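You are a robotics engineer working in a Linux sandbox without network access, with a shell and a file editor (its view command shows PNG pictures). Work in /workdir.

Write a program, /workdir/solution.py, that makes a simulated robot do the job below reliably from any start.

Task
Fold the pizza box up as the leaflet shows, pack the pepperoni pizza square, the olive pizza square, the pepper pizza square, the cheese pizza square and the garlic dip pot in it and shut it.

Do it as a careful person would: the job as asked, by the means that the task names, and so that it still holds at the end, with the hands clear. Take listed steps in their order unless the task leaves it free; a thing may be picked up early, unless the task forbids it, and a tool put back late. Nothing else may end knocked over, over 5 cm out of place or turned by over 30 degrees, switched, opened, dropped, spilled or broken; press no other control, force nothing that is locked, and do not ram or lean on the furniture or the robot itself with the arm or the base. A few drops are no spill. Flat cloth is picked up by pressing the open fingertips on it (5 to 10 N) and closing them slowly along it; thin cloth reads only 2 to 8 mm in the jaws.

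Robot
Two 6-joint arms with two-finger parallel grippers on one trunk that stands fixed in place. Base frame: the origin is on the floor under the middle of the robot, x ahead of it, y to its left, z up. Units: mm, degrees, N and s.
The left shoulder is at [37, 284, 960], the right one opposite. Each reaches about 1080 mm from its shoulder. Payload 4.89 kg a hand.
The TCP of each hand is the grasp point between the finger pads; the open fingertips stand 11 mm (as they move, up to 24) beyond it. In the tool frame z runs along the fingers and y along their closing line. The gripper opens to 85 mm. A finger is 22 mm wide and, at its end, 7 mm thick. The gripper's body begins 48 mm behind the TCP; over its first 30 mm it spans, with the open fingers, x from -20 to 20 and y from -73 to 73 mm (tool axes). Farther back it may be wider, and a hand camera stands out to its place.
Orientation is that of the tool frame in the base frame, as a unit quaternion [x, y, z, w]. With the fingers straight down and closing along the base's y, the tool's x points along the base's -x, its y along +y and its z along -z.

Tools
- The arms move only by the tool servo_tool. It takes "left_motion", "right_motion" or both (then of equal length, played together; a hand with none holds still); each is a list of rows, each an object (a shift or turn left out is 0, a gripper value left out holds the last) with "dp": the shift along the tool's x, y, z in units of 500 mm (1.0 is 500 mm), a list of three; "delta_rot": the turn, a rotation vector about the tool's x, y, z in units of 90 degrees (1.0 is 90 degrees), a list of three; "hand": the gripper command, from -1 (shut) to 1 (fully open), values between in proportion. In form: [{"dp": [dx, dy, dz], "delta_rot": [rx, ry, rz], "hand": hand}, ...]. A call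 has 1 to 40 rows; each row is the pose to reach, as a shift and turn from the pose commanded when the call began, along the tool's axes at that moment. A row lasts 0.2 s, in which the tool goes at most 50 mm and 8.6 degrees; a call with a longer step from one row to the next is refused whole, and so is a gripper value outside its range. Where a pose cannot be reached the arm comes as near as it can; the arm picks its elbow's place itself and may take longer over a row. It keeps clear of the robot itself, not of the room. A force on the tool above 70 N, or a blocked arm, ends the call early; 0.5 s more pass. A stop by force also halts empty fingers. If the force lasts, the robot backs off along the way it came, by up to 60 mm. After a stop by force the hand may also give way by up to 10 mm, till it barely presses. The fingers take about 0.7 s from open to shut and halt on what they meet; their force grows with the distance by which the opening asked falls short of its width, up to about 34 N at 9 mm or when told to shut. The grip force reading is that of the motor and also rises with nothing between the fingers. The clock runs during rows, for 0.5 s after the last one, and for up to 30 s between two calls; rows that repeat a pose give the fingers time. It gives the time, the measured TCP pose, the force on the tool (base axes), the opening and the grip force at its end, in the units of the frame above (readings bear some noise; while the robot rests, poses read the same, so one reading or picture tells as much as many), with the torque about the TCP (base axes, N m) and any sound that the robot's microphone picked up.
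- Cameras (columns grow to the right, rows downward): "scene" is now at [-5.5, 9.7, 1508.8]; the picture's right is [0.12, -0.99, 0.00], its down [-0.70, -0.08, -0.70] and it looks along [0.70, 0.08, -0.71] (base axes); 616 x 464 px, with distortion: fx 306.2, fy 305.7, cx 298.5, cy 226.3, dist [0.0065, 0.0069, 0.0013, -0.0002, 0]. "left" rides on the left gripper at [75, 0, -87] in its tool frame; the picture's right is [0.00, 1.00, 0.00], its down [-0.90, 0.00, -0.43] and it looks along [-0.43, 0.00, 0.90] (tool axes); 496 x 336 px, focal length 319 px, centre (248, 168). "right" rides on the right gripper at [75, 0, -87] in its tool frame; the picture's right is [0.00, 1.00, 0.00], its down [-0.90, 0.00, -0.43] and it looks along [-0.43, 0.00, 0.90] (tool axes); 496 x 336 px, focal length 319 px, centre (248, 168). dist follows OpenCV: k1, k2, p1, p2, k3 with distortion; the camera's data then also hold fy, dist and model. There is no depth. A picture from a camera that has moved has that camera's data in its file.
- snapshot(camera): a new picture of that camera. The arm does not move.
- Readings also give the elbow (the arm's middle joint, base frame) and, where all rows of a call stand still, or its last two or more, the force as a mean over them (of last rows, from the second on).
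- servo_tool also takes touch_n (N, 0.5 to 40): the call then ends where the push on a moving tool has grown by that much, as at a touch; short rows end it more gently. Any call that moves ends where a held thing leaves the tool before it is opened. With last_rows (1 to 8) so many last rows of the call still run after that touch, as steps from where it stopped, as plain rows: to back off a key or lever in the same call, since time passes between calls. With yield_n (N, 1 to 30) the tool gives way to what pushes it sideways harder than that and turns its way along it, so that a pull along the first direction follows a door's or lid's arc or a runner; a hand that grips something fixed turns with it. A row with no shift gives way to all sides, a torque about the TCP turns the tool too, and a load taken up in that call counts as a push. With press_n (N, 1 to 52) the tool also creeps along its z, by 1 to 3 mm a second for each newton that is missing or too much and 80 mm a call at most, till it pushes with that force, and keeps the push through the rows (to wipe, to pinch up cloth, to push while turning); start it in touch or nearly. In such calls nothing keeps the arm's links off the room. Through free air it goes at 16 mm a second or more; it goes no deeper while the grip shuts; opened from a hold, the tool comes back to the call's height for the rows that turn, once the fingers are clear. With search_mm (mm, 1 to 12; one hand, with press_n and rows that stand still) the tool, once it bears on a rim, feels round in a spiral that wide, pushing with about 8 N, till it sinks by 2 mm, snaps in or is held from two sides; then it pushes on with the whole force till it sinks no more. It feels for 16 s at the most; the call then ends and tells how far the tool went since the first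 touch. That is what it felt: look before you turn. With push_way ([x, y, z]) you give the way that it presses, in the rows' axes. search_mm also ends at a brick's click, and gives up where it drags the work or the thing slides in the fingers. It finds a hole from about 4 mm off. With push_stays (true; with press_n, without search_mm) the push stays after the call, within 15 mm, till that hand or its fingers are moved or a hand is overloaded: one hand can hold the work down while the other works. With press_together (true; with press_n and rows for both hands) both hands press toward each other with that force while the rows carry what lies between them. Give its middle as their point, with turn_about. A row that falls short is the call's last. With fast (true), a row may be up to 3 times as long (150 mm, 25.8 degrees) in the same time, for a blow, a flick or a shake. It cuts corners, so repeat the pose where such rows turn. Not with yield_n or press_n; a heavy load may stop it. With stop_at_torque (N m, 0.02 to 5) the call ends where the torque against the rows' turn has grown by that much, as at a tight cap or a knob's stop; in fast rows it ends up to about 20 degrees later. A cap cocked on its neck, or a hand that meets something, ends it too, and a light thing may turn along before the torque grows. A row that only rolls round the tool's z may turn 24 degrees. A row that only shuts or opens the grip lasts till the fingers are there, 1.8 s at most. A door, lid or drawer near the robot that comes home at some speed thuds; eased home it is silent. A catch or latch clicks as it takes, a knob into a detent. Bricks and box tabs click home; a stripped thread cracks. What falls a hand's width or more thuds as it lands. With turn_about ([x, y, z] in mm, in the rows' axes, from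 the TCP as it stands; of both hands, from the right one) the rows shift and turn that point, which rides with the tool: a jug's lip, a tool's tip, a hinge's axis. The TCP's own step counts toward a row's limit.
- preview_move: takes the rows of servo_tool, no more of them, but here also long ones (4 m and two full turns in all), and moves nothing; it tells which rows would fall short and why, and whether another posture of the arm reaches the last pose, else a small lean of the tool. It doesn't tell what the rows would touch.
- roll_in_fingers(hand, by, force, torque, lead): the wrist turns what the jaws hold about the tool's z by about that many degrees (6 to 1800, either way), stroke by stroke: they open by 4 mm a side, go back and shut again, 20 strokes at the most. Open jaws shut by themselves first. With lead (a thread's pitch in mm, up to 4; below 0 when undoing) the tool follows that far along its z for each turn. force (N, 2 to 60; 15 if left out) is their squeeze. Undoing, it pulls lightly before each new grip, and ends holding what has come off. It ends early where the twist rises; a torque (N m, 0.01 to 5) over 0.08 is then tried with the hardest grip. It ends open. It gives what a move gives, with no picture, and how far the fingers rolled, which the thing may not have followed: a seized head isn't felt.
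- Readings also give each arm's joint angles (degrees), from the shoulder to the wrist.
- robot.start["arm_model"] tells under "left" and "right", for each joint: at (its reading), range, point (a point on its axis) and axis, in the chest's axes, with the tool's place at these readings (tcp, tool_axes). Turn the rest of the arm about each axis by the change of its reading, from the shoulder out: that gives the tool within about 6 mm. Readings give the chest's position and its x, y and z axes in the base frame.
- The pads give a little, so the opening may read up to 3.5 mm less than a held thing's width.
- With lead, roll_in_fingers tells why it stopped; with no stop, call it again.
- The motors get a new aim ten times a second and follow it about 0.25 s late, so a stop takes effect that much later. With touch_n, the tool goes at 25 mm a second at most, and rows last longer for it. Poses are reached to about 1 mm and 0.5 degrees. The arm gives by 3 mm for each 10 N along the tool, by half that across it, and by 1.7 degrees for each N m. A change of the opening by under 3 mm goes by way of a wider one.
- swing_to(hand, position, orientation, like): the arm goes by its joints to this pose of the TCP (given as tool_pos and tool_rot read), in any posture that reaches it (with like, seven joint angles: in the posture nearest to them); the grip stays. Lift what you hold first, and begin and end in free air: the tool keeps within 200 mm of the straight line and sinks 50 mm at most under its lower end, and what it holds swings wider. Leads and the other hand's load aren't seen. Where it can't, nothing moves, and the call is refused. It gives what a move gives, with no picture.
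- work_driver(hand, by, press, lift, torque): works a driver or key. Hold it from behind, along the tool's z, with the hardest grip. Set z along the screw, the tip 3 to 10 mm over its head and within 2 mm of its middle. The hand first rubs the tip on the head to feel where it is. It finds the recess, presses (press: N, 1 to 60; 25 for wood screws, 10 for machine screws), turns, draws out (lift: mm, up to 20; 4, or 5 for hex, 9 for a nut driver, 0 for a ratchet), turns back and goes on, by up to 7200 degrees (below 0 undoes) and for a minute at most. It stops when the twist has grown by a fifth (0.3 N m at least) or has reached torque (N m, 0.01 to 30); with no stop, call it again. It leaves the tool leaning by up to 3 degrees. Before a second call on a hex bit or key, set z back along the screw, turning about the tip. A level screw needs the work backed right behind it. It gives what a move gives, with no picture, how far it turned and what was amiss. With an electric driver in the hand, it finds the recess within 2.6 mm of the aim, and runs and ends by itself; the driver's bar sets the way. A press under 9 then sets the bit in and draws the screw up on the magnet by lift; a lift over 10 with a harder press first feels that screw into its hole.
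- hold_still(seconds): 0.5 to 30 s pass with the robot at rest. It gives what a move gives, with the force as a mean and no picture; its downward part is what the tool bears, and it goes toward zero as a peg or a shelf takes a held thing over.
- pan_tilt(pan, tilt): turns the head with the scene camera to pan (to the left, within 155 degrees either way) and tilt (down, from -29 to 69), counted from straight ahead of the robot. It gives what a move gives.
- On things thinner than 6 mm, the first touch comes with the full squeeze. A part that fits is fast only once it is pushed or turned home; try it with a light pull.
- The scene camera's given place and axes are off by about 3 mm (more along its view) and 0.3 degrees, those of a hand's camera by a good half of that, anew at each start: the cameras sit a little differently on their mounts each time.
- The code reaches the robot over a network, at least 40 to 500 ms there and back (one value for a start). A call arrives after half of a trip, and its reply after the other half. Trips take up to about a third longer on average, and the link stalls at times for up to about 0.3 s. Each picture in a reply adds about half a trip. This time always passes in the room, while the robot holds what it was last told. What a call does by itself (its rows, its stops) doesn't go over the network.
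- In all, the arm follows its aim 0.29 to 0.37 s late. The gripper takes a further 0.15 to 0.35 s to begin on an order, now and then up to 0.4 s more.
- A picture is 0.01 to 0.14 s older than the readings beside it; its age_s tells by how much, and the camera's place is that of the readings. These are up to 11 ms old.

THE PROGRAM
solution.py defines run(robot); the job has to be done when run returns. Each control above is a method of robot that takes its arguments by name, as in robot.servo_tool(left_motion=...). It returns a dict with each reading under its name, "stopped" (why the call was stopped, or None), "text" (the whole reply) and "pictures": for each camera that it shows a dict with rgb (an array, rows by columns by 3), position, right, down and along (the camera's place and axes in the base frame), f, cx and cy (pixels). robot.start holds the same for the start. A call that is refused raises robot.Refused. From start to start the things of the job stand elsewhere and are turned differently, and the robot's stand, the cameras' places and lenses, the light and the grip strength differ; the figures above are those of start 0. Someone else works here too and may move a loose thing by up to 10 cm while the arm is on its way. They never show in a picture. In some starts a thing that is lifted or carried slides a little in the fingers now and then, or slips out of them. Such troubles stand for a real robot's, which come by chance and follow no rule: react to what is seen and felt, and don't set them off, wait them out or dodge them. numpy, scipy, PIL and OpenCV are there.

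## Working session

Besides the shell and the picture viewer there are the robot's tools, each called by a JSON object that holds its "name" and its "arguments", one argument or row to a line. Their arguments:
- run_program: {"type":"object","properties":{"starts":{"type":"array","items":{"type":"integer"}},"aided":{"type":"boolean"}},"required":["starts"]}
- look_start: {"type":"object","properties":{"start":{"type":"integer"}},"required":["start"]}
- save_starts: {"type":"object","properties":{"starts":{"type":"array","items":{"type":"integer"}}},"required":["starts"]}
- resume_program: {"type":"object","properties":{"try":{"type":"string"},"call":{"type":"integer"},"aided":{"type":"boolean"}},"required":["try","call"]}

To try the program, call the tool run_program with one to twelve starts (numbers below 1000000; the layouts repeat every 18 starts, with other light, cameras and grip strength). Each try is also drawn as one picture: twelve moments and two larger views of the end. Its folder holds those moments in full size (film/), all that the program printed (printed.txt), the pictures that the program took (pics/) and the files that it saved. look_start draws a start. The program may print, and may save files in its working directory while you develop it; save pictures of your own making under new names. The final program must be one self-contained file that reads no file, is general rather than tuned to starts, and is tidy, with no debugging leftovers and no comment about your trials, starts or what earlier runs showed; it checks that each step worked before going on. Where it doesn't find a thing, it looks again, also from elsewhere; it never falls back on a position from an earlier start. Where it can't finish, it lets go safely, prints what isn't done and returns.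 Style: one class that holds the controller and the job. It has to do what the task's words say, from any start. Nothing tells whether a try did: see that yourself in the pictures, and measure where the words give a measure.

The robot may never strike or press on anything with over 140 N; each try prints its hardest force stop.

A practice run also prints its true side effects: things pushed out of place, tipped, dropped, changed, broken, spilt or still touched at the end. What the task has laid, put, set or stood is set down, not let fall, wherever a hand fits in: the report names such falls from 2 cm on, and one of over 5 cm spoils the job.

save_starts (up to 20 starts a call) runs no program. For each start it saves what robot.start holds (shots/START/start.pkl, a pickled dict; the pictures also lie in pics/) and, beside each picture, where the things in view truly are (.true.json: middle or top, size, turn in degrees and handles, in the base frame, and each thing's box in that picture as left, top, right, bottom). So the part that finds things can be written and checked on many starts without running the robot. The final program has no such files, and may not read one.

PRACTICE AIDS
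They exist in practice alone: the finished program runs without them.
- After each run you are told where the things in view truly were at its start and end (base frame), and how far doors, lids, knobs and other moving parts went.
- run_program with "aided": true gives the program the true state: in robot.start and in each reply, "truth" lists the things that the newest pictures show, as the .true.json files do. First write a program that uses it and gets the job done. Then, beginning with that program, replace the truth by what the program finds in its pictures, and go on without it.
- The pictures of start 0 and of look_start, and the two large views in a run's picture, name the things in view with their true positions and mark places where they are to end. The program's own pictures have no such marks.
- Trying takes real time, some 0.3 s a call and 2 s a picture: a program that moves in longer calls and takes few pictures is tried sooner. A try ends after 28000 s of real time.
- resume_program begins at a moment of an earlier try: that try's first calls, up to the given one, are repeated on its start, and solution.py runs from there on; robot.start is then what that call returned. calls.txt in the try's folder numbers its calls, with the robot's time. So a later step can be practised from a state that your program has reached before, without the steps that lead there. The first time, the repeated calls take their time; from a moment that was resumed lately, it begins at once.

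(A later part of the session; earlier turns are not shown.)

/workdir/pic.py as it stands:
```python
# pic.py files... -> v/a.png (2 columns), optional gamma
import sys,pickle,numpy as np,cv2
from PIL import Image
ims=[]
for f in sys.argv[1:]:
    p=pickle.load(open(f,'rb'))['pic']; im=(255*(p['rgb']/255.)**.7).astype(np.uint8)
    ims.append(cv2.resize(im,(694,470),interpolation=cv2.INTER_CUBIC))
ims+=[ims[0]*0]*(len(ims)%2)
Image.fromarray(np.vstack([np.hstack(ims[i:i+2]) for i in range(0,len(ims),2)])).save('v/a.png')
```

View /workdir/v/a.png

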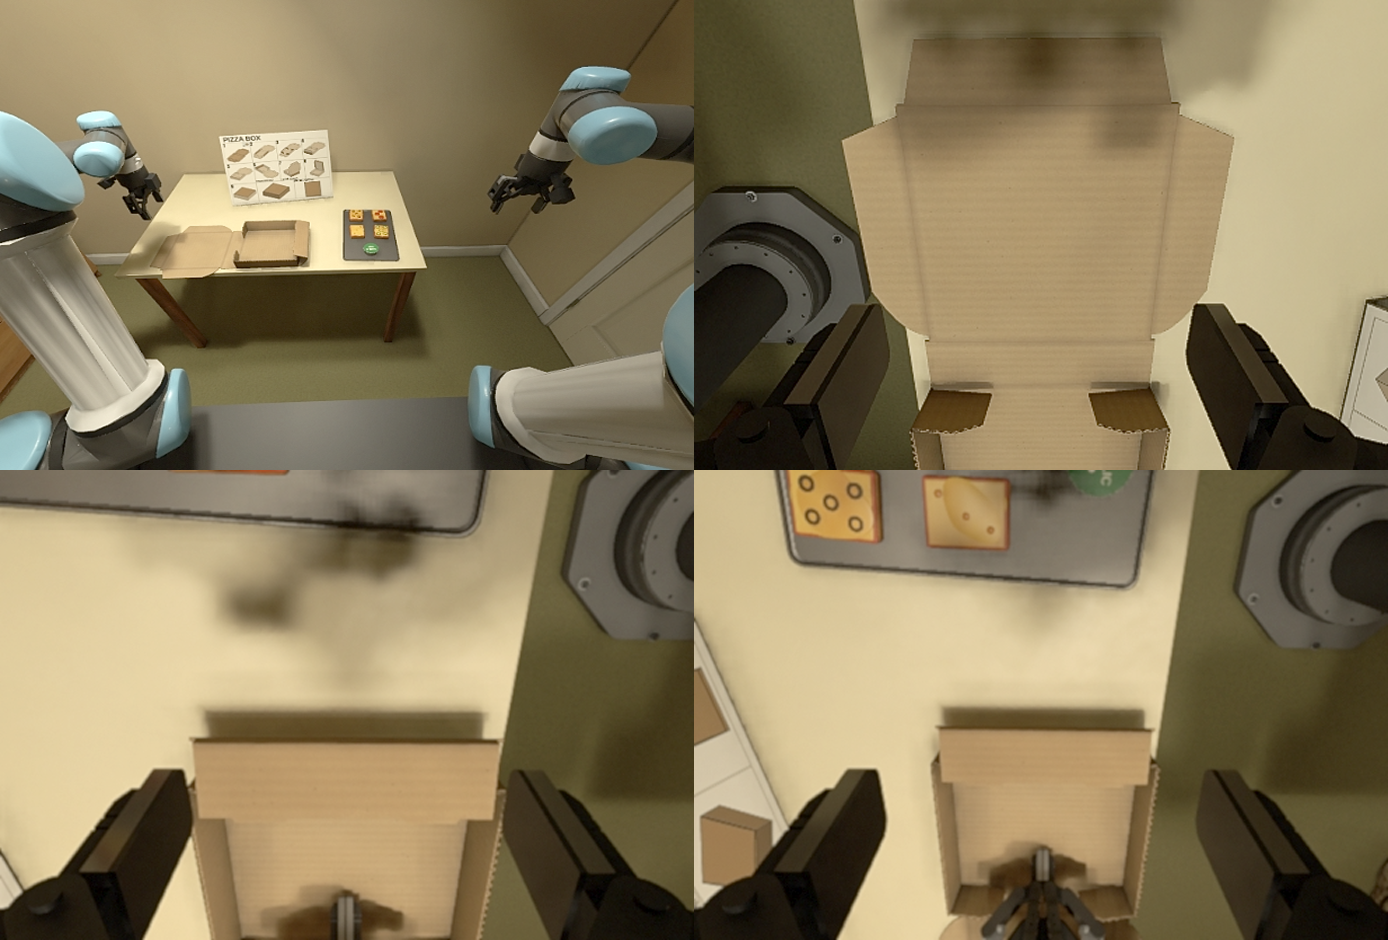

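```bash
cd /workdir; c() { sed -E 's/ oF\[[^]]*\]//; s/; the commanded.*//' | cut -c1-150; }; echo == 41; awk '/^STEP 8 /,/call 205/' runs/040_start41/log.txt | grep -E "AFTER|STEP|FIT|raise_back|bend_by|fold_wing|FAILED" | c; echo == 50;  awk '/^STEP 8 /,/^STEP 9 /' runs/040_start50/log.txt | grep -E "AFTER|STEP|FIT|raise_back|scoop|FAILED|press" | c
```

```text
== 41
STEP 8 fold the back wall up call 128
   FIT sl  q=15.4 [663.5 252.2 740.3] -44.0 err[-0.5 -1.6  0.3  0. ] FW=89 IW=94 LBE=91 LFE=90 LS=89 RBE=89 RFE=90 RS=89 WT=85
#142 282s raise_back:917 l tip[ -0.4 232.9 203.5] e[-0.4  1.6 -0.4] F[ 0.   0.4 -0.1] w50 g0 j-55 
#143 284s raise_back:918 l tip[ -1.2 254.  200.8] e[-1.2 -0.4 -1.7] F[-1.2 -2.1  0.5] w3 g38 j-56 
#144 287s raise_back:920 l tip[ -0.6  48.1 252.2] e[-0.6  1.2 -2. ] F[ 2.2  0.9 -2.7] w3 g39 j-40 
#145 290s raise_back:921 l tip[ -0.9  47.  255.8] e[-0.9  0.3  1.6] F[ 1.9  2.8 -8.7] w3 g38 j-40 
#146 294s raise_back:922 l tip[  0.9 206.1 236.4] e[ 0.9 -0.9 -0. ] F[ 0.1  0.2 -0.3] w80 g0 j-53 
#147 296s raise_back:924 l tip[ -1.5 226.3 296.5] e[-2.  -0.2  0.1] F[ 0.4 -0.  -0.2] w80 g0 j-54 
   FIT sl  q=37.6 [663.9 251.8 740.3] -44.1 err[ 0.8 -0.9  0.3 -0.1] BW=33 FW=89 IW=94 LBE=91 LS=89 L=16 RBE=90 RS=89 WT=85
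   FIT sl  q=39.4 [653.6 190.7 740.3] 8.3 err[-0.6 -1.2  0.3 -0.7] BW=30 FW=89 IW=95 LBE=91 LS=89 L=14 RBE=89 RS=89 WT=84
   AFTER 8 err[-0.6 -1.2  0.3 -0.7] BW=30 FW=89 IW=95 LBE=91 LS=89 L=14 RBE=89 RS=89 WT=84
STEP 9 fold the lid's far wing in call 162
   FIT sl  q=20.8 [653.5 193.5 740.3] 8.5 err[-0.3  1.6  0.3  0.5] BW=30 FW=89 IW=95 LBE=91 LFE=90 LS=89 RBE=89 RFE=90 RS=89 WT=84
#170 352s bend_by_grip:936 l tip[132.4 289.4 182.5] e[-0.7 -1.3  0.3] F[-0.3  0.9 -0.9] w80 g0 j-38 
#171 353s bend_by_grip:937 l tip[126.1 276.  167.9] e[-0.8 -1.5 -0.5] F[ 0.4  0.1 -0.8] w80 g0 j-38 
#172 356s bend_by_grip:938 l tip[115.  249.  139.7] e[2.  0.9 2.4] F[0.6 0.4 0.4] w80 g0 j-36 
#173 359s bend_by_grip:939 l tip[116.1 228.2 154.8] e[ 3.1 -0.3  0.5] F[ 1.4 -3.6 -1.9] w3 g38 j-28 
#174 364s bend_by_grip:941 l tip[ 78.9 215.5 163.6] e[0.6 0.2 0.2] F[-3.3 -3.2 -2.7] w3 g38 j-138 
#175 368s bend_by_grip:942 l tip[108.6 240.8 246. ] e[ 0.4  2.2 -0.1] F[ 0.3 -0.   0.3] w30 g0 j-86 
#176 371s fold_wing:963 l tip[102.9 314.5 214.6] e[2.4 1.5 2.5] F[ 0.3  0.1 -0.4] w81 g0 j-41 
#177 372s fold_wing:964 l tip[ 71.7 243.7 139.7] e[ 3.7 -0.5  0. ] F[7.5 4.8 4.6] w81 g0 j-37 
#178 379s fold_wing:967 l tip[ 68.8 226.3 153.1] e[ 0.7 -0.4 -1.3] F[ 2.  -1.  -2.2] w7 g21 j-28 
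#179 380s fold_wing:969 l tip[ 67.2 195.2 174.3] e[-0.8 -1.4 -1.4] F[-0.3  0.7 -1.1] w80 g0 j-26 
#180 383s fold_wing:972 l tip[103.  300.4 231.4] e[1.  1.1 0.8] F[ 0.1  0.3 -0.6] w80 g0 j-38 
   AFTER 9 err[ 0.3 -1.5  0.3 -1.5] BW=33 FW=89 IW=95 LBE=91 LFE=90 LS=89 RBE=89 RFE=90 RS=89 WT=84
STEP 10 fold the lid's near wing in call 182
   FIT sl  q=15.3 [652.6 195.8 740.3] 9.9 err[-0.1  1.9  0.3 -0.1] BW=33 FW=89 IW=95 LBE=91 LFE=90 LS=89 RBE=89 RFE=90 RS=89 WT=84
#186 392s bend_by_grip:936 l tip[-129.8  291.3  182.8] e[3.4 0.7 0.6] F[ 0.4 -0.2 -0.3] w80 g0 j-44 
#187 392s bend_by_grip:937 l tip[-126.5  278.   169. ] e[0.5 0.5 0.6] F[0.4 0.4 0.8] w80 g0 j-41 
#188 396s bend_by_grip:938 l tip[-115.7  247.9  139. ] e[-2.6 -0.1  1.7] F[ 0.   0.7 -0.3] w80 g0 j-34 
#189 398s bend_by_grip:939 l tip[-114.4  227.9  155.3] e[-1.5 -0.6  0.9] F[ 4.5 -1.7 -1.2] w3 g39 j-26 
#190 403s bend_by_grip:941 l tip[-79.5 215.1 164.5] e[-1.1 -0.2  1.1] F[ 3.3 -2.9 -1.7] w3 g39 j110 
#191 407s bend_by_grip:942 l tip[-111.4  237.7  247.3] e[-3.3 -0.9  1.2] F[-0.2  0.1  0.2] w30 g0 j53 
#192 410s fold_wing:963 l tip[-98.4 314.4 213.9] e[2.1 1.6 1.8] F[ 0.6  0.5 -0.1] w80 g0 j-43 
#193 411s fold_wing:964 l tip[-68.2 244.7 137.3] e[-0.1  0.6 -2.4] F[-4.1  4.2  5. ] w80 g0 j-27 
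#194 418s fold_wing:967 l tip[-68.2 226.7 153.2] e[-0.3 -0.  -1.3] F[-0.9  1.7  0.2] w7 g5 j-21 
#195 420s fold_wing:969 l tip[-68.8 196.  174.5] e[-0.8 -0.4 -1. ] F[-0.7  0.1  1.4] w80 g0 j-13 
#196 422s fold_wing:972 l tip[-103.   298.3  231.9] e[-1.  -0.9  1.5] F[ 0.4 -0.3  0.3] w80 g0 j-39 
   AFTER 10 err[-1.1  2.   0.3  0.9] BW=14 FW=89 IW=95 LBE=91 LFE=90 LS=89 RBE=89 RFE=90 RS=89 WT=84
STEP 11 fold the lid's flap in call 198
   FIT sl  q=11.3 [654.  193.9 740.3] 8.7 err[-0.  -0.1  0.3 -0.3] BW=14 FW=89 IW=95 LBE=91 LFE=90 LS=89 RBE=89 RFE=90 RS=89 WT=84
#202 431s bend_by_grip:936 l tip[ -1.8 333.2 222.1] e[-1.7  1.2 -3.8] F[ 0.   1.3 -0.4] w80 g0 j-42 
#203 432s bend_by_grip:937 l tip[ -0.8 317.6 211.5] e[-0.8 -0.7  0.1] F[-0.1 -0.4 -0.1] w80 g0 j-40 
#204 435s bend_by_grip:938 l tip[ -0.4 285.7 178.7] e[-0.4 -1.5 -0. ] F[ 0.1 -0.5  0.4] w80 g0 j-37 
#205 437s bend_by_grip:939 l tip[ -0.7 258.8 201.6] e[-0.8 -2.3  0.4] F[-0.6  0.7 -0.2] w0 g35 j-29 
   FAILED the card is not in the fingers call 205
== 50
STEP 8 fold the back wall up call 128
#133 273s press:286 r tip[-15.1  20.3   6.3] e[ 0.6  0.4 -1.1] F[-0.8 -0.1 31.3] w0 g30 j-142 
   FIT sl  q=22.3 [751.4 108.1 740.5] -1.3 err[1.4 0.1 0.5 0.7] FW=89 IW=94 LBE=88 LFE=90 LS=89 RBE=90 RFE=90 RS=89 WT=86
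#139 282s press:286 l tip[  1.2 354.8   2.9] e[ 0.6 -4.5  1.6] F[ 1.3 14.2  0. ] w52 g7 j-18 
#140 287s scoop:774 l tip[  1.2 338.9  33.1] e[0.2 1.7 3.3] F[ 1.5 11.5  7.5] w52 g7 j-16 
#141 288s scoop:777 l tip[  0.4 367.6  24. ] e[-0.6 -3.8 -1.5] F[ 0.5 -0.1 -0.1] w50 g0 j-19 
#142 292s raise_back:917 l tip[  0.1 228.4 206.1] e[ 0.  -1.1  2.2] F[-0.   1.1 -0.3] w50 g0 j-7 
#143 294s raise_back:918 l tip[ -0.2 253.5 202.3] e[-0.3  0.8 -0.3] F[-0.2  0.2  0. ] w0 g29 j-8 
   FAILED the flap is not in the fingers call 143
   FIT sl  q=10.5 [744.8 100.4 740.5] -2.0 err[ 0.9 -3.6  0.5  0. ] LBE=88 LS=89 L=11 LF=23 RBE=90 RS=89
#156 328s press:286 r tip[-14.1  21.    6.1] e[ 1.   0.8 -1.7] F[-2.6 -1.6 30.3] w0 g29 j-142 
   FIT sl  q=9.3 [745.2 101.2 740.5] -1.9 err[ 0.3 -2.7  0.5  0.1] FW=89 IW=94 LBE=88 LFE=90 LS=89 RBE=90 RFE=90 RS=89 WT=86
#162 338s press:286 l tip[  0.6 346.7   3.3] e[  0.1 -13.5   2.1] F[0.2 8.4 3.9] w51 g4 j-17 
#163 342s scoop:774 l tip[  0.6 325.6  29. ] e[ 0.1 -2.4 -0. ] F[1.8 3.8 1.3] w50 g2 j-15 
#164 344s scoop:777 l tip[ -1.1 358.8  23.9] e[-1.6 -3.8 -1. ] F[-0.3  1.1  0.3] w50 g0 j-18 
#165 348s raise_back:917 l tip[ -1.3 220.3 203.8] e[-1.3 -0.7 -0.1] F[ 0.3  1.7 -0.1] w50 g1 j-7 
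#166 350s raise_back:918 l tip[  1.2 244.8 203.1] e[1.1 0.4 0.6] F[-2.6  0.5 -0.4] w3 g32 j-8 
#167 353s raise_back:920 l tip[  0.8  37.1 252.2] e[ 0.9  0.5 -2. ] F[-2.2  2.3 -5.7] w3 g32 j16 
#168 356s raise_back:921 l tip[  1.1  36.7 255.3] e[1.1 0.1 1.1] F[ -1.4   3.5 -11.1] w3 g32 j16 
#169 361s raise_back:922 l tip[ -0.2 195.4 236.6] e[-0.2 -1.4 -0.1] F[-0.2  0.4  0.1] w80 g0 j-3 
#170 362s raise_back:924 l tip[ -0.4 216.9 297.8] e[-0.3  0.8  1.1] F[-0.4 -0.2  0.7] w80 g0 j-5 
   FIT sl  q=24.8 [745.6 104.1 740.5] -2.0 err[ 1.6  0.2  0.5 -0. ] LBE=88 LS=89 L=21 LF=16 RBE=90 RS=89 WT=86
   FIT sl  q=29.0 [754.   35.2 740.5] 9.1 err[1.2 1.  0.5 0.1] BW=34 IW=94 LBE=88 LS=89 L=20 LF=16 RBE=90 RS=89 WT=86
   AFTER 8 err[1.2 1.  0.5 0.1] BW=34 IW=94 LBE=88 LS=89 L=20 LF=16 RBE=90 RS=89 WT=86
STEP 9 fold the lid's far wing in call 185
```

```bash
cd /workdir; c() { sed -E 's/ oF\[[^]]*\]//; s/; the commanded.*//' | cut -c1-150; }; echo == 50;  awk '/^STEP 9 /,0' runs/040_start50/log.txt | grep -E "AFTER|STEP|FIT|bend_by|fold_wing|FAILED" | c | head -64; for d in runs/039_* runs/040_*; do echo -n "$d "; grep -E "fold_wing:(964|94[0-9])" $d/log.txt | grep -A0 -E "w(79|80|81|82) " | sed -E 's/.*tip\[([^]]*)\].* F\[([^]]*)\] w.*/[\1] F \2;/' | awk '$0 ~ /24[0-9]\./' | tr '\n' ' ' | cut -c1-200; echo; done
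```

```text
== 50
STEP 9 fold the lid's far wing in call 185
   FIT sl  q=14.5 [753.9  35.5 740.5] 8.9 err[ 1.1  1.3  0.5 -0.1] BW=34 FW=89 IW=94 LBE=88 LFE=90 LS=89 RBE=90 RS=89 WT=86
#193 418s bend_by_grip:936 l tip[134.4 291.2 184.6] e[1.4 0.6 2.5] F[0.  0.3 0.8] w80 g0 j-25 
#194 420s bend_by_grip:937 l tip[127.3 278.1 168.2] e[ 0.5  0.7 -0.1] F[-0.1 -0.6 -0.2] w80 g0 j-24 
#195 423s bend_by_grip:938 l tip[112.9 247.2 136. ] e[-0.1 -0.8 -1.2] F[-0.5 -0.2 -0.6] w80 g0 j-22 
#196 425s bend_by_grip:939 l tip[112.8 226.8 154. ] e[-0.2 -1.8 -0.2] F[2.6 0.4 1.1] w3 g32 j-14 
#197 430s bend_by_grip:941 l tip[ 78.1 214.5 162.2] e[-0.4 -0.9 -1.2] F[ 2.7 -0.7 -1.4] w3 g32 j-120 
#198 434s bend_by_grip:942 l tip[106.6 237.5 245.4] e[-1.5 -1.1 -0.7] F[0. 0. 1.] w30 g0 j-70 
#199 437s fold_wing:963 l tip[101.7 311.9 212.3] e[ 1.4 -0.8  0.4] F[-0.3  0.   0.1] w80 g0 j-27 
#200 439s fold_wing:964 l tip[ 70.8 246.8 142. ] e[2.8 2.6 2.2] F[7.9 4.3 5.1] w80 g1 j-22 
#201 445s fold_wing:967 l tip[ 68.1 226.7 153.2] e[ 0.1 -0.2 -1.2] F[2.1 1.3 0. ] w7 g5 j-14 
#202 448s fold_wing:969 l tip[ 67.4 195.8 174.6] e[-0.6 -0.6 -1. ] F[-0.   0.6  0.9] w80 g0 j-11 
#203 450s fold_wing:972 l tip[103.3 299.7 231.2] e[1.3 0.5 0.8] F[-0.2 -0.2 -0.1] w80 g0 j-23 
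   AFTER 9 err[ 1.8 -0.8  0.5 -2.1] BW=23 FW=89 IW=94 LBE=88 LFE=90 LS=89 RBE=90 RS=89 WT=85
STEP 10 fold the lid's near wing in call 205
   FIT sl  q=15.8 [754.2  37.  740.5] 11.0 err[ 1.4  0.7  0.5 -0. ] BW=23 FW=89 IW=94 LBE=88 LFE=90 LS=89 RBE=90 RS=89 WT=85
#209 459s bend_by_grip:936 l tip[-133.8  291.4  183.3] e[-0.6  0.8  1.1] F[ 0.3  0.6 -0.9] w80 g0 j0 
#210 460s bend_by_grip:937 l tip[-126.5  278.1  169. ] e[0.5 0.6 0.7] F[0.  0.2 0. ] w80 g0 j3 
#211 464s bend_by_grip:938 l tip[-113.1  247.7  137.7] e[-0.  -0.4  0.4] F[-0.2 -1.1  0.2] w80 g0 j9 
#212 466s bend_by_grip:939 l tip[-112.8  228.2  154.4] e[ 0.3 -0.3  0.1] F[-0.9 -1.1 -0.6] w3 g32 j12 
#213 471s bend_by_grip:941 l tip[-79.4 215.5 163.3] e[-0.9  0.1 -0.1] F[-3.   1.9  0.3] w3 g32 j130 
#214 475s bend_by_grip:942 l tip[-106.9  239.8  247.3] e[1.4 1.3 1.2] F[-0.4 -0.6  0.8] w30 g0 j79 
#215 478s fold_wing:963 l tip[-100.7  312.7  211.7] e[-0.1 -0.1 -0.5] F[ 0.1 -0.   0.5] w81 g0 j-2 
#216 480s fold_wing:964 l tip[-69.8 246.5 140.6] e[-1.7  2.2  0.8] F[-6.7  4.8  3.6] w81 g2 j11 
#217 486s fold_wing:967 l tip[-69.1 226.1 153.4] e[-0.9 -0.6 -1. ] F[-2.9 -0.3 -0.4] w8 g5 j12 
#218 488s fold_wing:969 l tip[-69.5 196.6 175.4] e[-1.5  0.2 -0.2] F[-3.   1.9  0.3] w80 g1 j18 
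#219 490s fold_wing:972 l tip[-104.   297.6  229. ] e[-2.1 -1.5 -1.5] F[ 0.3 -0.7 -0.4] w80 g0 j1 
   AFTER 10 err[0.8 2.9 0.5 3. ] BW=10 FW=89 IW=94 LBE=88 LFE=90 LS=89 RBE=90 RS=89 WT=85
STEP 11 fold the lid's flap in call 221
   FIT sl  q=6.5 [750.8  68.7 740.5] 8.2 err[ 1.7 34.8  0.5  0.2] BW=10 FW=89 IW=94 LBE=88 LFE=90 LS=89 RBE=90 RS=89 WT=85
#225 500s bend_by_grip:936 l tip[  3.1 331.6 227.1] e[ 3.2 -0.5  1.2] F[-0.8  0.3 -0.1] w80 g0 j-24 
#226 501s bend_by_grip:937 l tip[ -0.8 318.2 211. ] e[-0.8 -0.1 -0.4] F[-0.4  0.3  0.1] w80 g0 j-22 
#227 504s bend_by_grip:938 l tip[ -0.7 287.6 178.2] e[-0.7  0.3 -0.5] F[-1.   0.  -0.4] w80 g0 j-19 
#228 506s bend_by_grip:939 l tip[ -2.  262.1 200.9] e[-2.   0.9 -0.2] F[0.4 0.7 0.6] w0 g30 j-12 
   FAILED the card is not in the fingers call 228
   FIT sl  q=31.1 [750.3  31.3 740.5] 8.1 err[1.5 1.1 0.5 0.1] BW=10 LBE=88 LLW=95 LS=89 L=18 RBE=90 RLW=96 RS=89 WT=85
   FIT sl  q=3.6 [737.4  61.  740.5] 19.0 err[-0.8 33.1  0.5 11. ] BW=10 FW=89 IW=94 LBE=88 LFE=90 LS=89 RBE=90 RFE=90 RS=89 WT=85
   FIT sl  q=0.0 [737.2  62.4 740.5] 16.7 err[-2.  34.5  0.5  8.7] BW=10 LBE=88 LLW=95 LS=89 L=18 RBE=90 RLW=96 RS=89 WT=85
   FIT sl  q=1.7 [737.8  62.3 740.5] 16.7 err[-1.4 34.1  0.5  8.7] BW=10 LBE=88 LLW=95 LS=89 L=18 RBE=90 RLW=96 RS=89 WT=85
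   FIT sl  q=27.6 [754.8  13.9 740.5] 8.7 err[ 2.   0.6  0.5 -0.3] BW=8 FW=89 IW=94 LBE=88 LS=89 RBE=89 RLW=96 RS=89 WT=85
   FIT sl  q=25.4 [753.   33.  740.5] 8.1 err[2.1 0.7 0.5 0.1] BW=7 FW=89 IW=94 LBE=88 LS=89 RBE=89 RFE=90 RS=89 WT=85
   FIT sl  q=4.6 [740.6  63.6 740.5] 17.2 err[-0.9 32.2  0.5  9.2] BW=7 FW=89 IW=94 LBE=88 LFE=90 LS=89 RBE=89 RS=89 WT=85
   FIT sl  q=0.0 [747.7  65.5 740.5] 8.0 err[ 1.4 33.7  0.5  0. ] BW=7 IW=94 LBE=88 LLW=95 LS=89 L=17 RBE=89 RS=89 WT=85
   FIT sl  q=0.0 [748.5  58.  740.5] 8.1 err[ 1.2 26.1  0.5  0.1] BW=7 LBE=88 LLW=95 LS=89 L=17 RBE=89 RLW=96 RS=89 WT=85
   FIT sl  q=-0.0 [747.4  62.  740.5] 8.5 err[ 0.9 30.2  0.5  0.5] BW=7 IW=94 LBE=88 LLW=95 LS=89 RBE=89 RLW=96 RS=89 WT=85
   FIT sl  q=-0.0 [746.9  65.3 740.5] 8.5 err[ 0.9 33.5  0.5  0.5] BW=7 LBE=88 LLW=95 LS=89 L=17 RBE=89 RLW=96 RS=89 WT=85
   FAILED the box is not seen well enough call 291
   FIT sl  q=0.0 [746.9  71.1 740.5] 8.2 err[ 1.5 39.3  0.5  0.2] BW=7 LBE=88 LLW=95 LS=89 L=17 RBE=89 RLW=96 RS=89 WT=85
   FIT sl  q=-0.0 [748.2  60.1 740.5] 8.1 err[ 1.2 28.2  0.5  0.1] BW=7 LBE=88 LLW=95 LS=89 L=17 RBE=89 RLW=96 RS=89 WT=85
   FIT sl  q=-0.0 [748.5  58.9 740.5] 8.9 err[ 1.7 27.   0.5  0.9] BW=7 LBE=88 LLW=95 LS=89 L=17 RBE=89 RLW=96 RS=89 WT=85
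   FIT sl  q=0.0 [747.   63.7 740.5] 8.3 err[ 0.6 32.   0.5  0.3] BW=7 LBE=88 LLW=95 LS=89 L=17 RBE=89 RLW=96 RS=89 WT=85
   FAILED the box is not seen well enough call 305
   AFTER 11 err[-0.6 33.2  0.5  9.2] LLW=95 L=17 LF=3 RLW=96
runs/039_start18 [ 69.8 246.5 143.2] F 4.6 4.4 3.9; [-66.2 246.5 142.7] F -2.7  4.2  3.7; 

runs/039_start22 [ 70.8 246.4 141.7] F 2.7 2.2 3.2; 

runs/039_start23 [ 69.  247.1 140.9] F 6.8 4.6 5.1; 

runs/039_start27 [ 70.4 246.4 141.4] F 6.8 4.1 5.5; [-69.  244.3 139.4] F  0.4 -0.3  0.7; 

runs/039_start32 [ 70.5 246.4 142.7] F 6.  4.3 4.2; [-69.3 247.  141. ] F -2.9  5.1  3.4; 

runs/039_start33 [ 69.6 245.4 140.4] F 8.2 4.8 4.5; [-70.6 245.7 138.7] F -1.2  1.9  1.4; 

runs/039_start34 [ 71.1 245.3 140.5] F 6.8 4.1 3.7; [-68.  243.5 139.2] F -1.9  1.5  1.2; 

runs/039_start35 [ 70.4 246.3 142.3] F 4.4 3.2 2.9; [-70.4 245.5 140.3] F -2.8  2.8  4.2; 

runs/040_start36 
runs/040_start40 [ 70.7 246.3 142.3] F 5.8 4.8 3.8; [-69.6 246.8 142.1] F -5.   4.5  4.6; 

runs/040_start41 [ 71.7 243.7 139.7] F 7.5 4.8 4.6; [-68.2 244.7 137.3] F -4.1  4.2  5. ; 

runs/040_start48 [ 69.3 244.5 142.2] F 7.6 3.7 4.3; [-70.3 247.9 140.3] F -1.5  3.3  3.7; 

runs/040_start49 [ 70.1 245.4 143.1] F 7.2 3.8 5.2; [-68.  245.7 143. ] F -5.1  3.8  4.1; 

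runs/040_start50 [ 70.8 246.8 142. ] F 7.9 4.3 5.1; [-69.8 246.5 140.6] F -6.7  4.8  3.6; 

runs/040_start52 
runs/040_start53 [ 70.7 245.1 140.2] F 5.2 4.7 4. ; [-68.9 244.3 142.5] F -4.5  5.2  5.1; 
```

```bash
cd /workdir; ls runs/040_start50/p2[0-3]* runs/040_start41/p1[6-9]* | tr '\n' ' '; python3 pic.py runs/040_start50/p223_scene.pkl runs/040_start50/p224_left.pkl runs/040_start41/p184_scene.pkl runs/040_start41/p185_left.pkl
```

```text
runs/040_start41/p160_scene.pkl runs/040_start41/p161_left.pkl runs/040_start41/p162_scene.pkl runs/040_start41/p168_scene.pkl runs/040_start41/p169_left.pkl runs/040_start41/p182_scene.pkl runs/040_start41/p184_scene.pkl runs/040_start41/p185_left.pkl runs/040_start41/p198_scene.pkl runs/040_start50/p205_scene.pkl runs/040_start50/p207_scene.pkl runs/040_start50/p208_left.pkl runs/040_start50/p221_scene.pkl runs/040_start50/p223_scene.pkl runs/040_start50/p224_left.pkl runs/040_start50/p236_scene.pkl runs/040_start50/p237_left.pkl 
```

View /workdir/v/a.png

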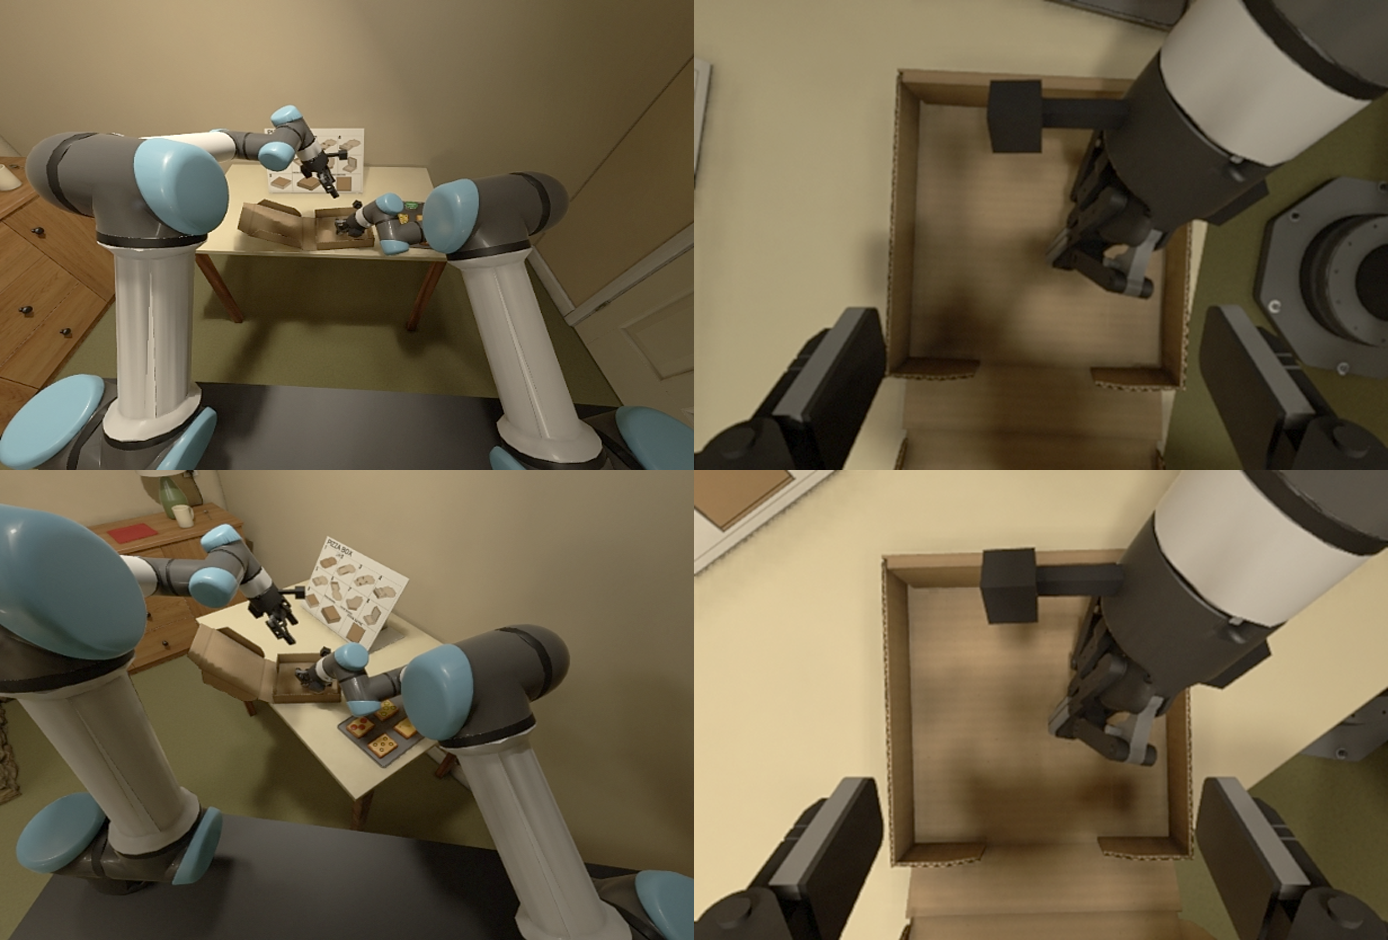

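```bash
cd /workdir; c() { sed -E 's/ oF\[[^]]*\]//; s/; the commanded.*//; s/ (FW|IW|LBE|LFE|LS|RBE|RFE|RS|WT)=[0-9]+//g' | cut -c1-160; }; for n in 40 48 49 53; do echo == $n;  awk '/^STEP 17 /,0' runs/040_start$n/log.txt | c | awk '/->/{printf "  %s\n",$0;next}{printf "%s%s",(p?"\n":""),$0; p=0}' | sed -E 's/ +-> err/ err/' | head -26 | tail -21; done
```

```text
== 40
STEP 17 shut the box call 319#320 679s park:1202 r tip[-256.2 -586.5  340.4] e[ 1.5 -0.2  1.1] F[-0.  -0.2  1. ] w85 g0 j-18 #321 683s locate:518 l tip[  0.4  23.8 220.7] e[ 0.4 -0.2  0.8] F[ 0.3 -0.2 -0.4] w85 g0 j95    FIT sl  q=23.9 [660.7 203.1 740.2] 7.6 err[-0.4 -0.9  0.2 -0.4] LLW=95 L=16 RLW=96#324 688s swing_lid:1138 r tip[  -1.8 -139.2   35. ] e[-1.7  0.8  0.6] F[ 0.6 -0.5 -0.4] w0 g18 j-76 err[-0.4 -0.9  0.2 -0.4] L=16 RLW=96
#326 692s swing_lid:1139 l tip[ -0.9 351.3 148.1] e[-0.8  1.3 -1.9] F[-0.   0.4 -0.7] w0 g13 j-58 err[-0.4 -0.9  0.2 -0.4] LLW=95 L=16 LF=60 RLW=96
#328 695s swing_lid:1140 l tip[  0.9 206.   39.9] e[ 0.8 -0.3  0.2] F[0.4 0.2 0.7] w0 g12 j-46 err[-0.4 -0.9  0.2 -0.4] BW=30 LLW=95 L=16 LF=60 RLW=96
#330 697s swing_lid:1141 r tip[  -0.3 -114.7   33.4] e[-0.2 -0.8 -1. ] F[-0.4 -0.3 -0.5] w0 g18 j-74 err[-0.4 -0.9  0.2 -0.4] BW=30 LLW=95 L=16 LF=60 RLW=96
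#332 703s swing_lid:1145 l tip[ 0.2 72.3 59.4] e[0.2 1.3 0.9] F[0.6 1.9 1.7] w73 g0 j1 err[-0.1  1.1  0.2 -0.4] BW=90 L=72 LF=60 RLW=96
#334 706s tuck_flap:1150 r tip[   0.9 -117.4   88.2] e[ 1.   0.6 -0.1] F[-0.7 -0.  -0.6] w0 g17 j-74 err[-1.1  1.2  0.2 -0.4] BW=90 L=72 LF=60 RLW=96
#336 709s tuck_flap:1151 r tip[ -1.3 -91.9  76.8] e[-1.2 -0.9 -0.5] F[-0.5 -4.   0.1] w0 g12 j-72 err[-0.4 -0.9  0.2 -0.4] BW=86 L=78 LF=102 RLW=96
#338 714s tuck_flap:1153 l tip[-0.  71.  44.9] e[-0.1 -0.   2.3] F[1.3 1.3 2.8] w73 g2 j1 #338 714s tuck_flap:1153 r tip[  -0.6 -116.5   60.6] e[-0.5 -0.6 -0.8] F[ 0.2  0.5 -0.5] w0 g18 j-74 err[-0.5 -1.9  0.2 -0.4] BW=87 L=88 LF=90 RLW=96
#340 717s shut:1162 r tip[ -0.4 -70.3  93.8] e[-0.3 -0.3 -1.5] F[-0.4  0.8  0. ] w0 g18 j-71 err[-0.5 -1.9  0.2 -0.4] BW=87 L=88 LF=90 RLW=96
#342 720s shut:1163 r tip[ -1.4 -69.5  67.1] e[-1.3  0.4 23.7] F[0.7 0.5 2.5] w0 g12 j-70 TOUCH err[-0.5 -1.9  0.2 -0.4] BW=87 LLW=94 L=89 LF=89
   FAILED the lid does not go down call 343Could not shut the box: the lid does not go down.#344 723s back_off:1198 r tip[   0.1 -116.   166.6] e[1.  0.  0.1] F[ 0.3  0.3 -1. ] w10 g0 j-74 #345 724s rise:291 r tip[  -0.6 -116.5  187.5] e[-0.2 -0.5  0.9] F[-0.5 -0.6  0.5] w10 g0 j-74 #346 728s park:1202 r tip[-247.4 -593.9  339.9] e[4.6 0.9 0.7] F[-0.1  0.  -0.5] w85 g0 j-18 #347 730s back_off:1198 l tip[  0.2 106.3 151.9] e[0.2 0.1 0.2] F[-1.1  0.3 -0.2] w82 g0 j-2 #348 732s rise:291 l tip[  0.1 106.9 280.1] e[-0.   0.7  0.2] F[-0.3 -0.4  0.1] w82 g0 j-2 #349 734s park:1202 l tip[-141.6  237.1  340.1] e[-1.3 -0.5  0.9] F[-0.8 -0.1  0.4] w85 g0 j-18 #350 738s locate:518 l tip[ -0.4  23.  219.8] e[-0.4 -1.  -0.1] F[-0.1  1.1  0.7] w85 g0 j93    FIT sl  q=1.2 [666.4 190.1 740.2] 26.9 err[ -2.  -15.8   0.2  18.9] BW=87 LLW=94 L=89 LF=89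 RLW=96#353 741s locate:518 l tip[  0.8  24.  218.7] e[ 0.9  0.1 -1.2] F[-0.3 -0.8 -0.7] w85 g0 j117    FIT sl  q=1.5 [664.  189.9 740.2] 28.7 err[ -4.6 -14.7   0.2  20.7] BW=87 LLW=94 L=89 LF=89 RLW=96#356 743s locate:518 l tip[  0.5  22.9 278.7] e[ 0.5 -0.7 -1.2] F[-1.1 -1.   0.3] w85 g0 j119    FIT sl  q=1.2 [673.  187.4 740.2] 28.8 err[  2.  -21.2   0.2  20.8] BW=87 LLW=94 L=89 LF=89 RLW=96#359 746s locate:518 l tip[ -0.4  23.9 338.1] e[-0.4  0.9 -1.8] F[ 0.3 -0.9  0. ] w85 g0 j119    FIT sl  q=1.0 [672.6 192.5 740.2] 27.8 err[  4.4 -16.5   0.2  19.8] BW=87 LLW=94 L=89 LF=89 RLW=96   FAILED the box is not seen well enough call 361Could not shut the box: the box is not seen well enough.#362 748s park:1202 r tip[-252.8 -595.5  337.9] e[-0.9 -0.7 -1.3] F[ 0.  -0.6  1. ] w85 g0 j-18 #363 752s park:1202 l tip[-140.7  236.   340.3] e[-0.3 -1.7  1.1] F[ 0.5 -1.   0. ] w85 g0 j-18 #364 756s locate:518 l tip[  0.5  22.5 221. ] e[ 0.6 -1.4  1.1] F[ 0.5  0.4 -0.4] w85 g0 j93    FIT sl  q=1.6 [666.1 188.8 740.2] 29.2 err[ -3.4 -16.6   0.2  21.2] BW=87 LLW=94 L=89 LF=89 RLW=96#367 758s park:1202 r tip[-451.7 -446.1  339.5] e[-1.  -0.4  0.3] F[-0.1  0.   0.3] w85 g0 j-18 #368 760s locate:518 l tip[ -0.   24.1 220.6] e[-0.   0.2  0.7] F[-0.6 -0.1 -0.4] w85 g0 j120    FIT sl  q=2.2 [664.9 188.7 740.2] 25.9 err[ -3.6 -16.4   0.2  17.9] BW=87 LLW=94 L=89 LF=89 RLW=96#371 767s carry:689 l tip[-102.7    0.3   65.3] e[0.5 0.3 1.3] F[ 0.2 -0.2 -0.2] w44 g0 j-47 #372 769s carry:690 l tip[-102.1   -0.1   58.5] e[-2.7 -0.  31.5] F[-0.1 -0.2  0.6] w44 g0 j-47 TOUCH   FAILED the fingers met the box call 372Could not shut the box: the fingers met the box.#373 770s park:1202 r tip[-422.9 -471.3  339.5] e[ 0.4 -0.2  0.3] F[-0.8 -0.2 -1. ] w85 g0 j-18 #374 772s back_off:1198 l tip[-115.7   -0.7  167.8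] e[-2.1 -0.8 -2. ] F[-0.1  0.8  0.2] w54 g0 j-46 #375 774s rise:291 l tip[-115.    -0.1  281.8] e[0.7 0.5 1.8] F[-0.1  0.4  1. ] w54 g0 j-46 #376 777s park:1202 l tip[-55.7 285.3 341. ] e[0.5 0.9 1.7] F[ 0.   0.5 -0.7] w85 g0 j-18    AFTER 17 err[ -3.6 -16.4   0.2  17.9] BW=87 LLW=94 L=89Not done: shut the box== 48
STEP 17 shut the box call 337#338 650s park:1202 r tip[-265.6 -589.9  339.8] e[ 1.4 -0.4  0.9] F[-0.3 -0.6  0.8] w85 g0 j-18 #339 653s locate:518 l tip[  0.8  22.3 220. ] e[ 0.8 -1.6  0.1] F[-0.8  0.7 -1.2] w85 g0 j95    FIT sl  q=14.3 [669.2 211.5 740.5] 8.0 err[0.6 3.4 0.5 0. ] LLW=97 L=16 RLW=96#342 658s swing_lid:1138 r tip[  -1.1 -138.6   33.6] e[-1.   1.3 -0.8] F[ 1.1 -0.5  0.7] w0 g25 j-76 err[0.6 3.4 0.5 0. ] LLW=97 L=16 RLW=96
#344 662s swing_lid:1139 l tip[  0.4 349.  151.1] e[ 0.3 -1.   1. ] F[-0.3  0.  -0.1] w0 g22 j-58 err[0.6 3.4 0.5 0. ] LLW=97 L=16 LF=61 RLW=96
#346 664s swing_lid:1140 l tip[  0.9 206.7  39.2] e[ 1.   0.4 -0.5] F[ 0.6 -0.1  0.1] w0 g23 j-46 err[0.6 3.4 0.5 0. ] BW=34 LLW=97 L=16 LF=61 RLW=96
#348 665s swing_lid:1141 r tip[  -0.6 -114.3   34.5] e[-0.6 -0.4  0.1] F[-0.2 -0.7  0.3] w0 g26 j-74 err[0.2 0.4 0.5 0. ] BW=33 LLW=97 L=16 LF=61 RLW=96
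#350 671s swing_lid:1145 l tip[-0.1 71.7 58.3] e[-0.2  0.9 -0.1] F[0.7 0.5 1.6] w72 g1 j1 err[0.2 0.4 0.5 0. ] BW=90 L=73 LF=61 RLW=96
#352 674s tuck_flap:1150 r tip[  -0.7 -117.7   88.4] e[-0.7  0.2  0. ] F[0.3 0.8 0.2] w0 g26 j-74 err[0.2 0.4 0.5 0. ] BW=90 L=73 LF=61 RLW=96
#354 677s tuck_flap:1151 r tip[  0.3 -91.8  77.1] e[ 0.3 -0.8 -0.2] F[-0.6 -5.  -0.2] w0 g22 j-72 err[ 0.1 -0.6  0.5  0. ] BW=90 LLW=97 L=74 RLW=96
#356 678s tuck_flap:1153 l tip[-0.  72.3 58.7] e[-0.   1.  16.3] F[-0.1  3.   1.5] w73 g1 j1 stopped in row 2 (left hand): the held thing left the tool#356 678s tuck_flap:1153 r tip[  0.6 -91.7  78. ] e[ 0.6 24.4 16.7] F[ 0.4 -3.9 -0.2] w0 g22 j-72 stopped in row 2 (left hand): the held thing left the tool err[ 0.1 -0.6  0.5  0. ] BW=86 L=78 LF=103 RLW=96
#358 683s tuck_flap:1153 l tip[ 0.  71.5 42.7] e[0.1 0.1 0.4] F[ 0.2 -0.5  1.9] w72 g1 j1 #358 683s tuck_flap:1153 r tip[  -0.1 -115.7   61.9] e[-0.1  0.3  0.6] F[ 0.2  0.1 -0.1] w0 g26 j-74 err[-0.1 -1.5  0.5  0. ] BW=87 L=90 LF=89 RLW=96
#360 685s shut:1162 r tip[ -1.3 -69.6  94. ] e[-1.3  0.5 -1.3] F[-0.3  0.6  0.1] w0 g25 j-71 err[-0.1 -1.5  0.5  0. ] BW=87 L=90 LF=89 RLW=96
#362 689s shut:1163 r tip[  0.1 -69.9  48.5] e[0.1 0.1 5.2] F[0.3 0.7 1.2] w0 g22 j-71 TOUCH err[-0.1 -1.5  0.5  0. ] BW=88 LLW=96 L=94 RLW=96
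#364 692s shut:1165 l tip[ -1.8  73.3 144.6] e[-1.7  0.9 -0.9] F[ 0.2 -0.8  0.4] w82 g0 j1 err[-0.1 -1.5  0.5  0. ] BW=88 LLW=96 L=94 RLW=96
#366 693s rise:291 r tip[  0.1 -69.  108.9] e[-0.   1.  -0.7] F[-1.  -0.3  0.5] w0 g25 j-71 #368 701s shut:1168 r tip[  0.  -71.   48.5] e[ 0.  -1.   5.2] F[0.8 0.9 1.4] w0 g22 j-71 TOUCH err[-0.1 -1.5  0.5  0. ] BW=88 LLW=96 L=94 RLW=96
#370 702s rise:291 r tip[  0.1 -69.8 110.7] e[0.2 1.3 1.1] F[1.4 0.5 0.5] w0 g26 j-71    AFTER 17 err[-0.1 -1.5  0.5  0. ] BW=88 LLW=96 L=94 LF=84#372 706s park:1202 r tip[-263.2 -603.4  335.4] e[ 2.3 -3.1 -3.5] F[ 0.6  0.6 -0.1] w85 g0 j-19 #373 708s park:1202 l tip[-152.6  232.9  341.5] e[-4.3  1.4  2.4] F[0.1 0.4 0.3] w86 g0 j-18 The box is folded, packed and shut.== 49
STEP 17 shut the box call 320#321 631s park:1202 r tip[-282.2 -390.6  336.7] e[ 0.4 -0.6 -2.3] F[-0.3 -0.5  0.4] w85 g0 j-19 #322 634s locate:518 l tip[ -1.2  23.5 220.4] e[-1.2 -0.5  0.7] F[0.1 0.4 0. ] w85 g0 j115    FIT sl  q=15.8 [696.   18.3 740.5] 10.3 err[0.2 1.3 0.5 0.3] BW=31 LLW=97 L=16 RLW=97#325 639s swing_lid:1138 r tip[   0.2 -138.1   35.6] e[0.2 1.8 1.2] F[-0.4  0.6  0.7] w0 g31 j-96 err[0.2 1.3 0.5 0.3] LLW=97 L=16 RLW=97
#327 643s swing_lid:1139 l tip[ -0.7 350.9 149.5] e[-0.7  0.9 -0.5] F[-0.  -0.8 -0.9] w0 g34 j-38 err[0.2 1.3 0.5 0.3] L=16 LF=61 RLW=97
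#329 645s swing_lid:1140 l tip[ -0.8 206.6  40.1] e[-0.8  0.2  0.5] F[-0.2  0.1 -1.1] w0 g34 j-13 err[0.2 1.3 0.5 0.3] BW=31 LLW=97 L=16 LF=61 RLW=97
#331 647s swing_lid:1141 r tip[   0.1 -113.7   35.7] e[0.2 0.2 1.3] F[-0.2 -1.2  1.1] w0 g32 j-94 err[0.  0.3 0.5 0.3] BW=30 LLW=97 L=16 LF=61 RLW=97
#333 653s swing_lid:1145 l tip[ 0.1 72.  57.1] e[ 0.1  1.2 -1.1] F[-2.  -1.4  1.7] w72 g0 j22 err[0.  0.3 0.5 0.3] BW=90 L=74 LF=61 RLW=97
#335 656s tuck_flap:1150 r tip[   1.2 -118.6   88.3] e[ 1.2 -0.7 -0.1] F[ 0.1 -0.  -0.3] w0 g31 j-95 err[0.  0.3 0.5 0.3] BW=90 L=74 LF=61 RLW=97
#337 658s tuck_flap:1151 r tip[ -0.1 -93.1  77.1] e[-0.1 -2.1 -0.2] F[ 0.7 -4.6  1.7] w0 g32 j-92 err[-0.3 -1.7  0.5  0.3] BW=86 LLW=97 L=80 RLW=97
#339 663s tuck_flap:1153 l tip[ 0.3 70.3 44. ] e[ 0.2 -0.7  1.5] F[-0.6  3.2  4.4] w73 g3 j22 #339 663s tuck_flap:1153 r tip[   0.4 -115.4   60.6] e[ 0.4  0.5 -0.8] F[-1.  -0.9 -1. ] w0 g31 j-94 err[-0.3 -1.7  0.5 -0.7] BW=89 LLW=96 L=86 RLW=96
#341 665s shut:1162 r tip[ -1.6 -66.8  97. ] e[-1.6  3.1  1.6] F[ 0.4  0.6 -0.2] w0 g32 j-90 err[-0.3 -1.7  0.5 -0.7] BW=89 LLW=96 L=87 RLW=96
#343 669s shut:1163 r tip[  1.7 -73.3  48.5] e[ 1.6 -3.3  5.1] F[ 0.5 -0.2  1.7] w0 g32 j-90 TOUCH err[-1.3 -1.5  0.5 -0.7] BW=89 LLW=96 L=93 RLW=96
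#345 672s shut:1165 l tip[ -2.2  73.  146.3] e[-2.2  1.   0.7] F[-0.  -0.1  0. ] w82 g0 j22 err[-1.3 -1.5  0.5 -0.7] BW=89 LLW=96 L=93 RLW=96
#347 674s rise:291 r tip[  0.9 -73.2 108.6] e[-0.7 -0.1 -0.9] F[ 0.6 -0.1  0.1] w0 g31 j-90 #349 682s shut:1168 r tip[  0.2 -69.   48.7] e[0.2 0.9 5.3] F[-0.3  0.2  0.2] w0 g32 j-90 TOUCH err[-1.3 -1.5  0.5 -0.7] BW=89 LLW=96 L=93 RLW=96
#351 684s rise:291 r tip[  0.5 -68.4 111.9] e[0.3 0.7 1.9] F[-0.3  0.4 -0.3] w0 g31 j-90    AFTER 17 err[-1.3 -1.5  0.5 -0.7] BW=89 LLW=96 L=93 RLW=96#353 688s park:1202 r tip[-282.5 -393.   338.6] e[-1.5  1.5 -0.3] F[-0.6 -0.6 -0.1] w85 g0 j-18 #354 690s park:1202 l tip[-133.7  433.5  341. ] e[-2.9  1.5  2.1] F[ 0.3 -0.5  0. ] w85 g0 j-19 The box is folded, packed and shut.== 53
STEP 17 shut the box call 319#320 626s park:1202 r tip[-351.7 -531.6  339.7] e[-1.7  1.9  0.6] F[-0.2 -0.2  0. ] w85 g0 j-18 #321 630s locate:518 l tip[ -1.8  21.9 220. ] e[-1.8 -2.   0. ] F[1.  0.4 0.1] w85 g0 j100    FIT sl  q=23.2 [747.5 163.4 740.4] 9.5 err[ 0.5  0.3  0.4 -0.5] BW=29 LLW=96 L=17 RLW=97#324 634s swing_lid:1138 r tip[   0.1 -140.1   34.7] e[ 0.1 -0.1  0.4] F[-0.2  0.8 -0.1] w0 g27 j-84 err[ 0.5  0.3  0.4 -0.5] LLW=96 L=17
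#326 638s swing_lid:1139 l tip[  2.5 351.4 149.9] e[ 2.6  1.4 -0.1] F[-0.6  0.6 -0.7] w0 g27 j-49 err[ 0.5  0.3  0.4 -0.5] L=17 LF=60 RLW=97
#328 640s swing_lid:1140 l tip[  0.2 207.7  41.1] e[0.4 1.4 1.4] F[ 0.2 -0.4  0.1] w0 g27 j-34 err[ 0.5  0.3  0.4 -0.5] BW=29 LLW=96 L=17 LF=60 RLW=97
#330 642s swing_lid:1141 r tip[   0.3 -114.9   34. ] e[ 0.3 -0.8 -0.3] F[-0.6  0.7  0.2] w0 g27 j-82 err[ 0.5  0.3  0.4 -0.5] BW=29 LLW=96 L=17 LF=60 RLW=97
#332 648s swing_lid:1145 l tip[-2.1 68.6 58.7] e[-2.1 -2.3  0.3] F[0.4 1.1 1.6] w72 g0 j8 err[ 0.9  2.3  0.4 -0.5] BW=90 LLW=96 L=73 LF=60
#334 650s tuck_flap:1150 r tip[   1.1 -118.    88.6] e[ 1.  -0.   0.3] F[-0.6  0.9 -0.1] w0 g27 j-82 err[ 0.9  2.3  0.4 -0.5] BW=90 LLW=96 L=73 LF=60
#336 653s tuck_flap:1151 r tip[  1.  -92.7  78. ] e[ 0.8 -1.6  0.7] F[-0.2 -5.3 -0.7] w0 g24 j-80 err[ 0.7  1.3  0.4 -0.5] BW=86 LLW=96 L=78 RLW=97
#338 658s tuck_flap:1153 l tip[-1.2 69.3 42.1] e[ 0.8  0.7 -0.7] F[-1.   1.9  2.2] w73 g2 j8 #338 658s tuck_flap:1153 r tip[  -0.8 -116.1   61.3] e[-0.9 -0.1 -0. ] F[ 0.   0.1 -0.1] w0 g28 j-82 err[ 1.5  0.1  0.4 -0.5] BW=87 LLW=96 L=90 RLW=97
#340 660s shut:1162 r tip[ -0.  -71.2  95.2] e[-0.1 -1.2 -0.1] F[-0.1 -0.7 -0.2] w0 g28 j-78 err[ 1.5  0.1  0.4 -0.5] BW=87 LLW=96 L=90 RLW=97
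#342 664s shut:1163 r tip[  0.  -70.   48.7] e[-0.   0.   5.4] F[0.4 0.5 1.8] w0 g24 j-78 TOUCH err[ 1.5  0.1  0.4 -0.5] BW=88 LLW=96 L=94 RLW=97
#344 667s shut:1165 l tip[ -2.3  70.  144.1] e[-0.3  0.2 -2. ] F[ 0.1 -0.4 -0.9] w83 g0 j8 err[ 1.5  0.1  0.4 -0.5] BW=88 LLW=96 L=94 RLW=97
#346 668s rise:291 r tip[  0.1 -68.3 108.6] e[ 0.1  1.7 -0.8] F[-0.3  0.4 -0.3] w0 g28 j-78 #348 676s shut:1168 r tip[  0.3 -71.3  48.6] e[ 0.3 -1.2  5.3] F[-0.5  0.7  0.5] w0 g24 j-78 TOUCH err[ 1.5  0.1  0.4 -0.5] BW=88 LLW=96 L=94 RLW=97
#350 678s rise:291 r tip[  0.1 -71.2 109. ] e[-0.3  0.1 -0.9] F[-0.6 -0.6 -0.9] w0 g27 j-78    AFTER 17 err[ 1.5  0.1  0.4 -0.5] BW=88 LLW=96 L=94 RLW=97#352 682s park:1202 r tip[-348.5 -536.9  339.9] e[ 2.  -4.3  0.9] F[-0.6 -0.8  0.1] w85 g0 j-19 #353 684s park:1202 l tip[-211.6  296.9  339.5] e[-0.2  1.2  0.4] F[-0.1 -0.8  0.3] w85 g0 j-18 The box is folded, packed and shut.
```

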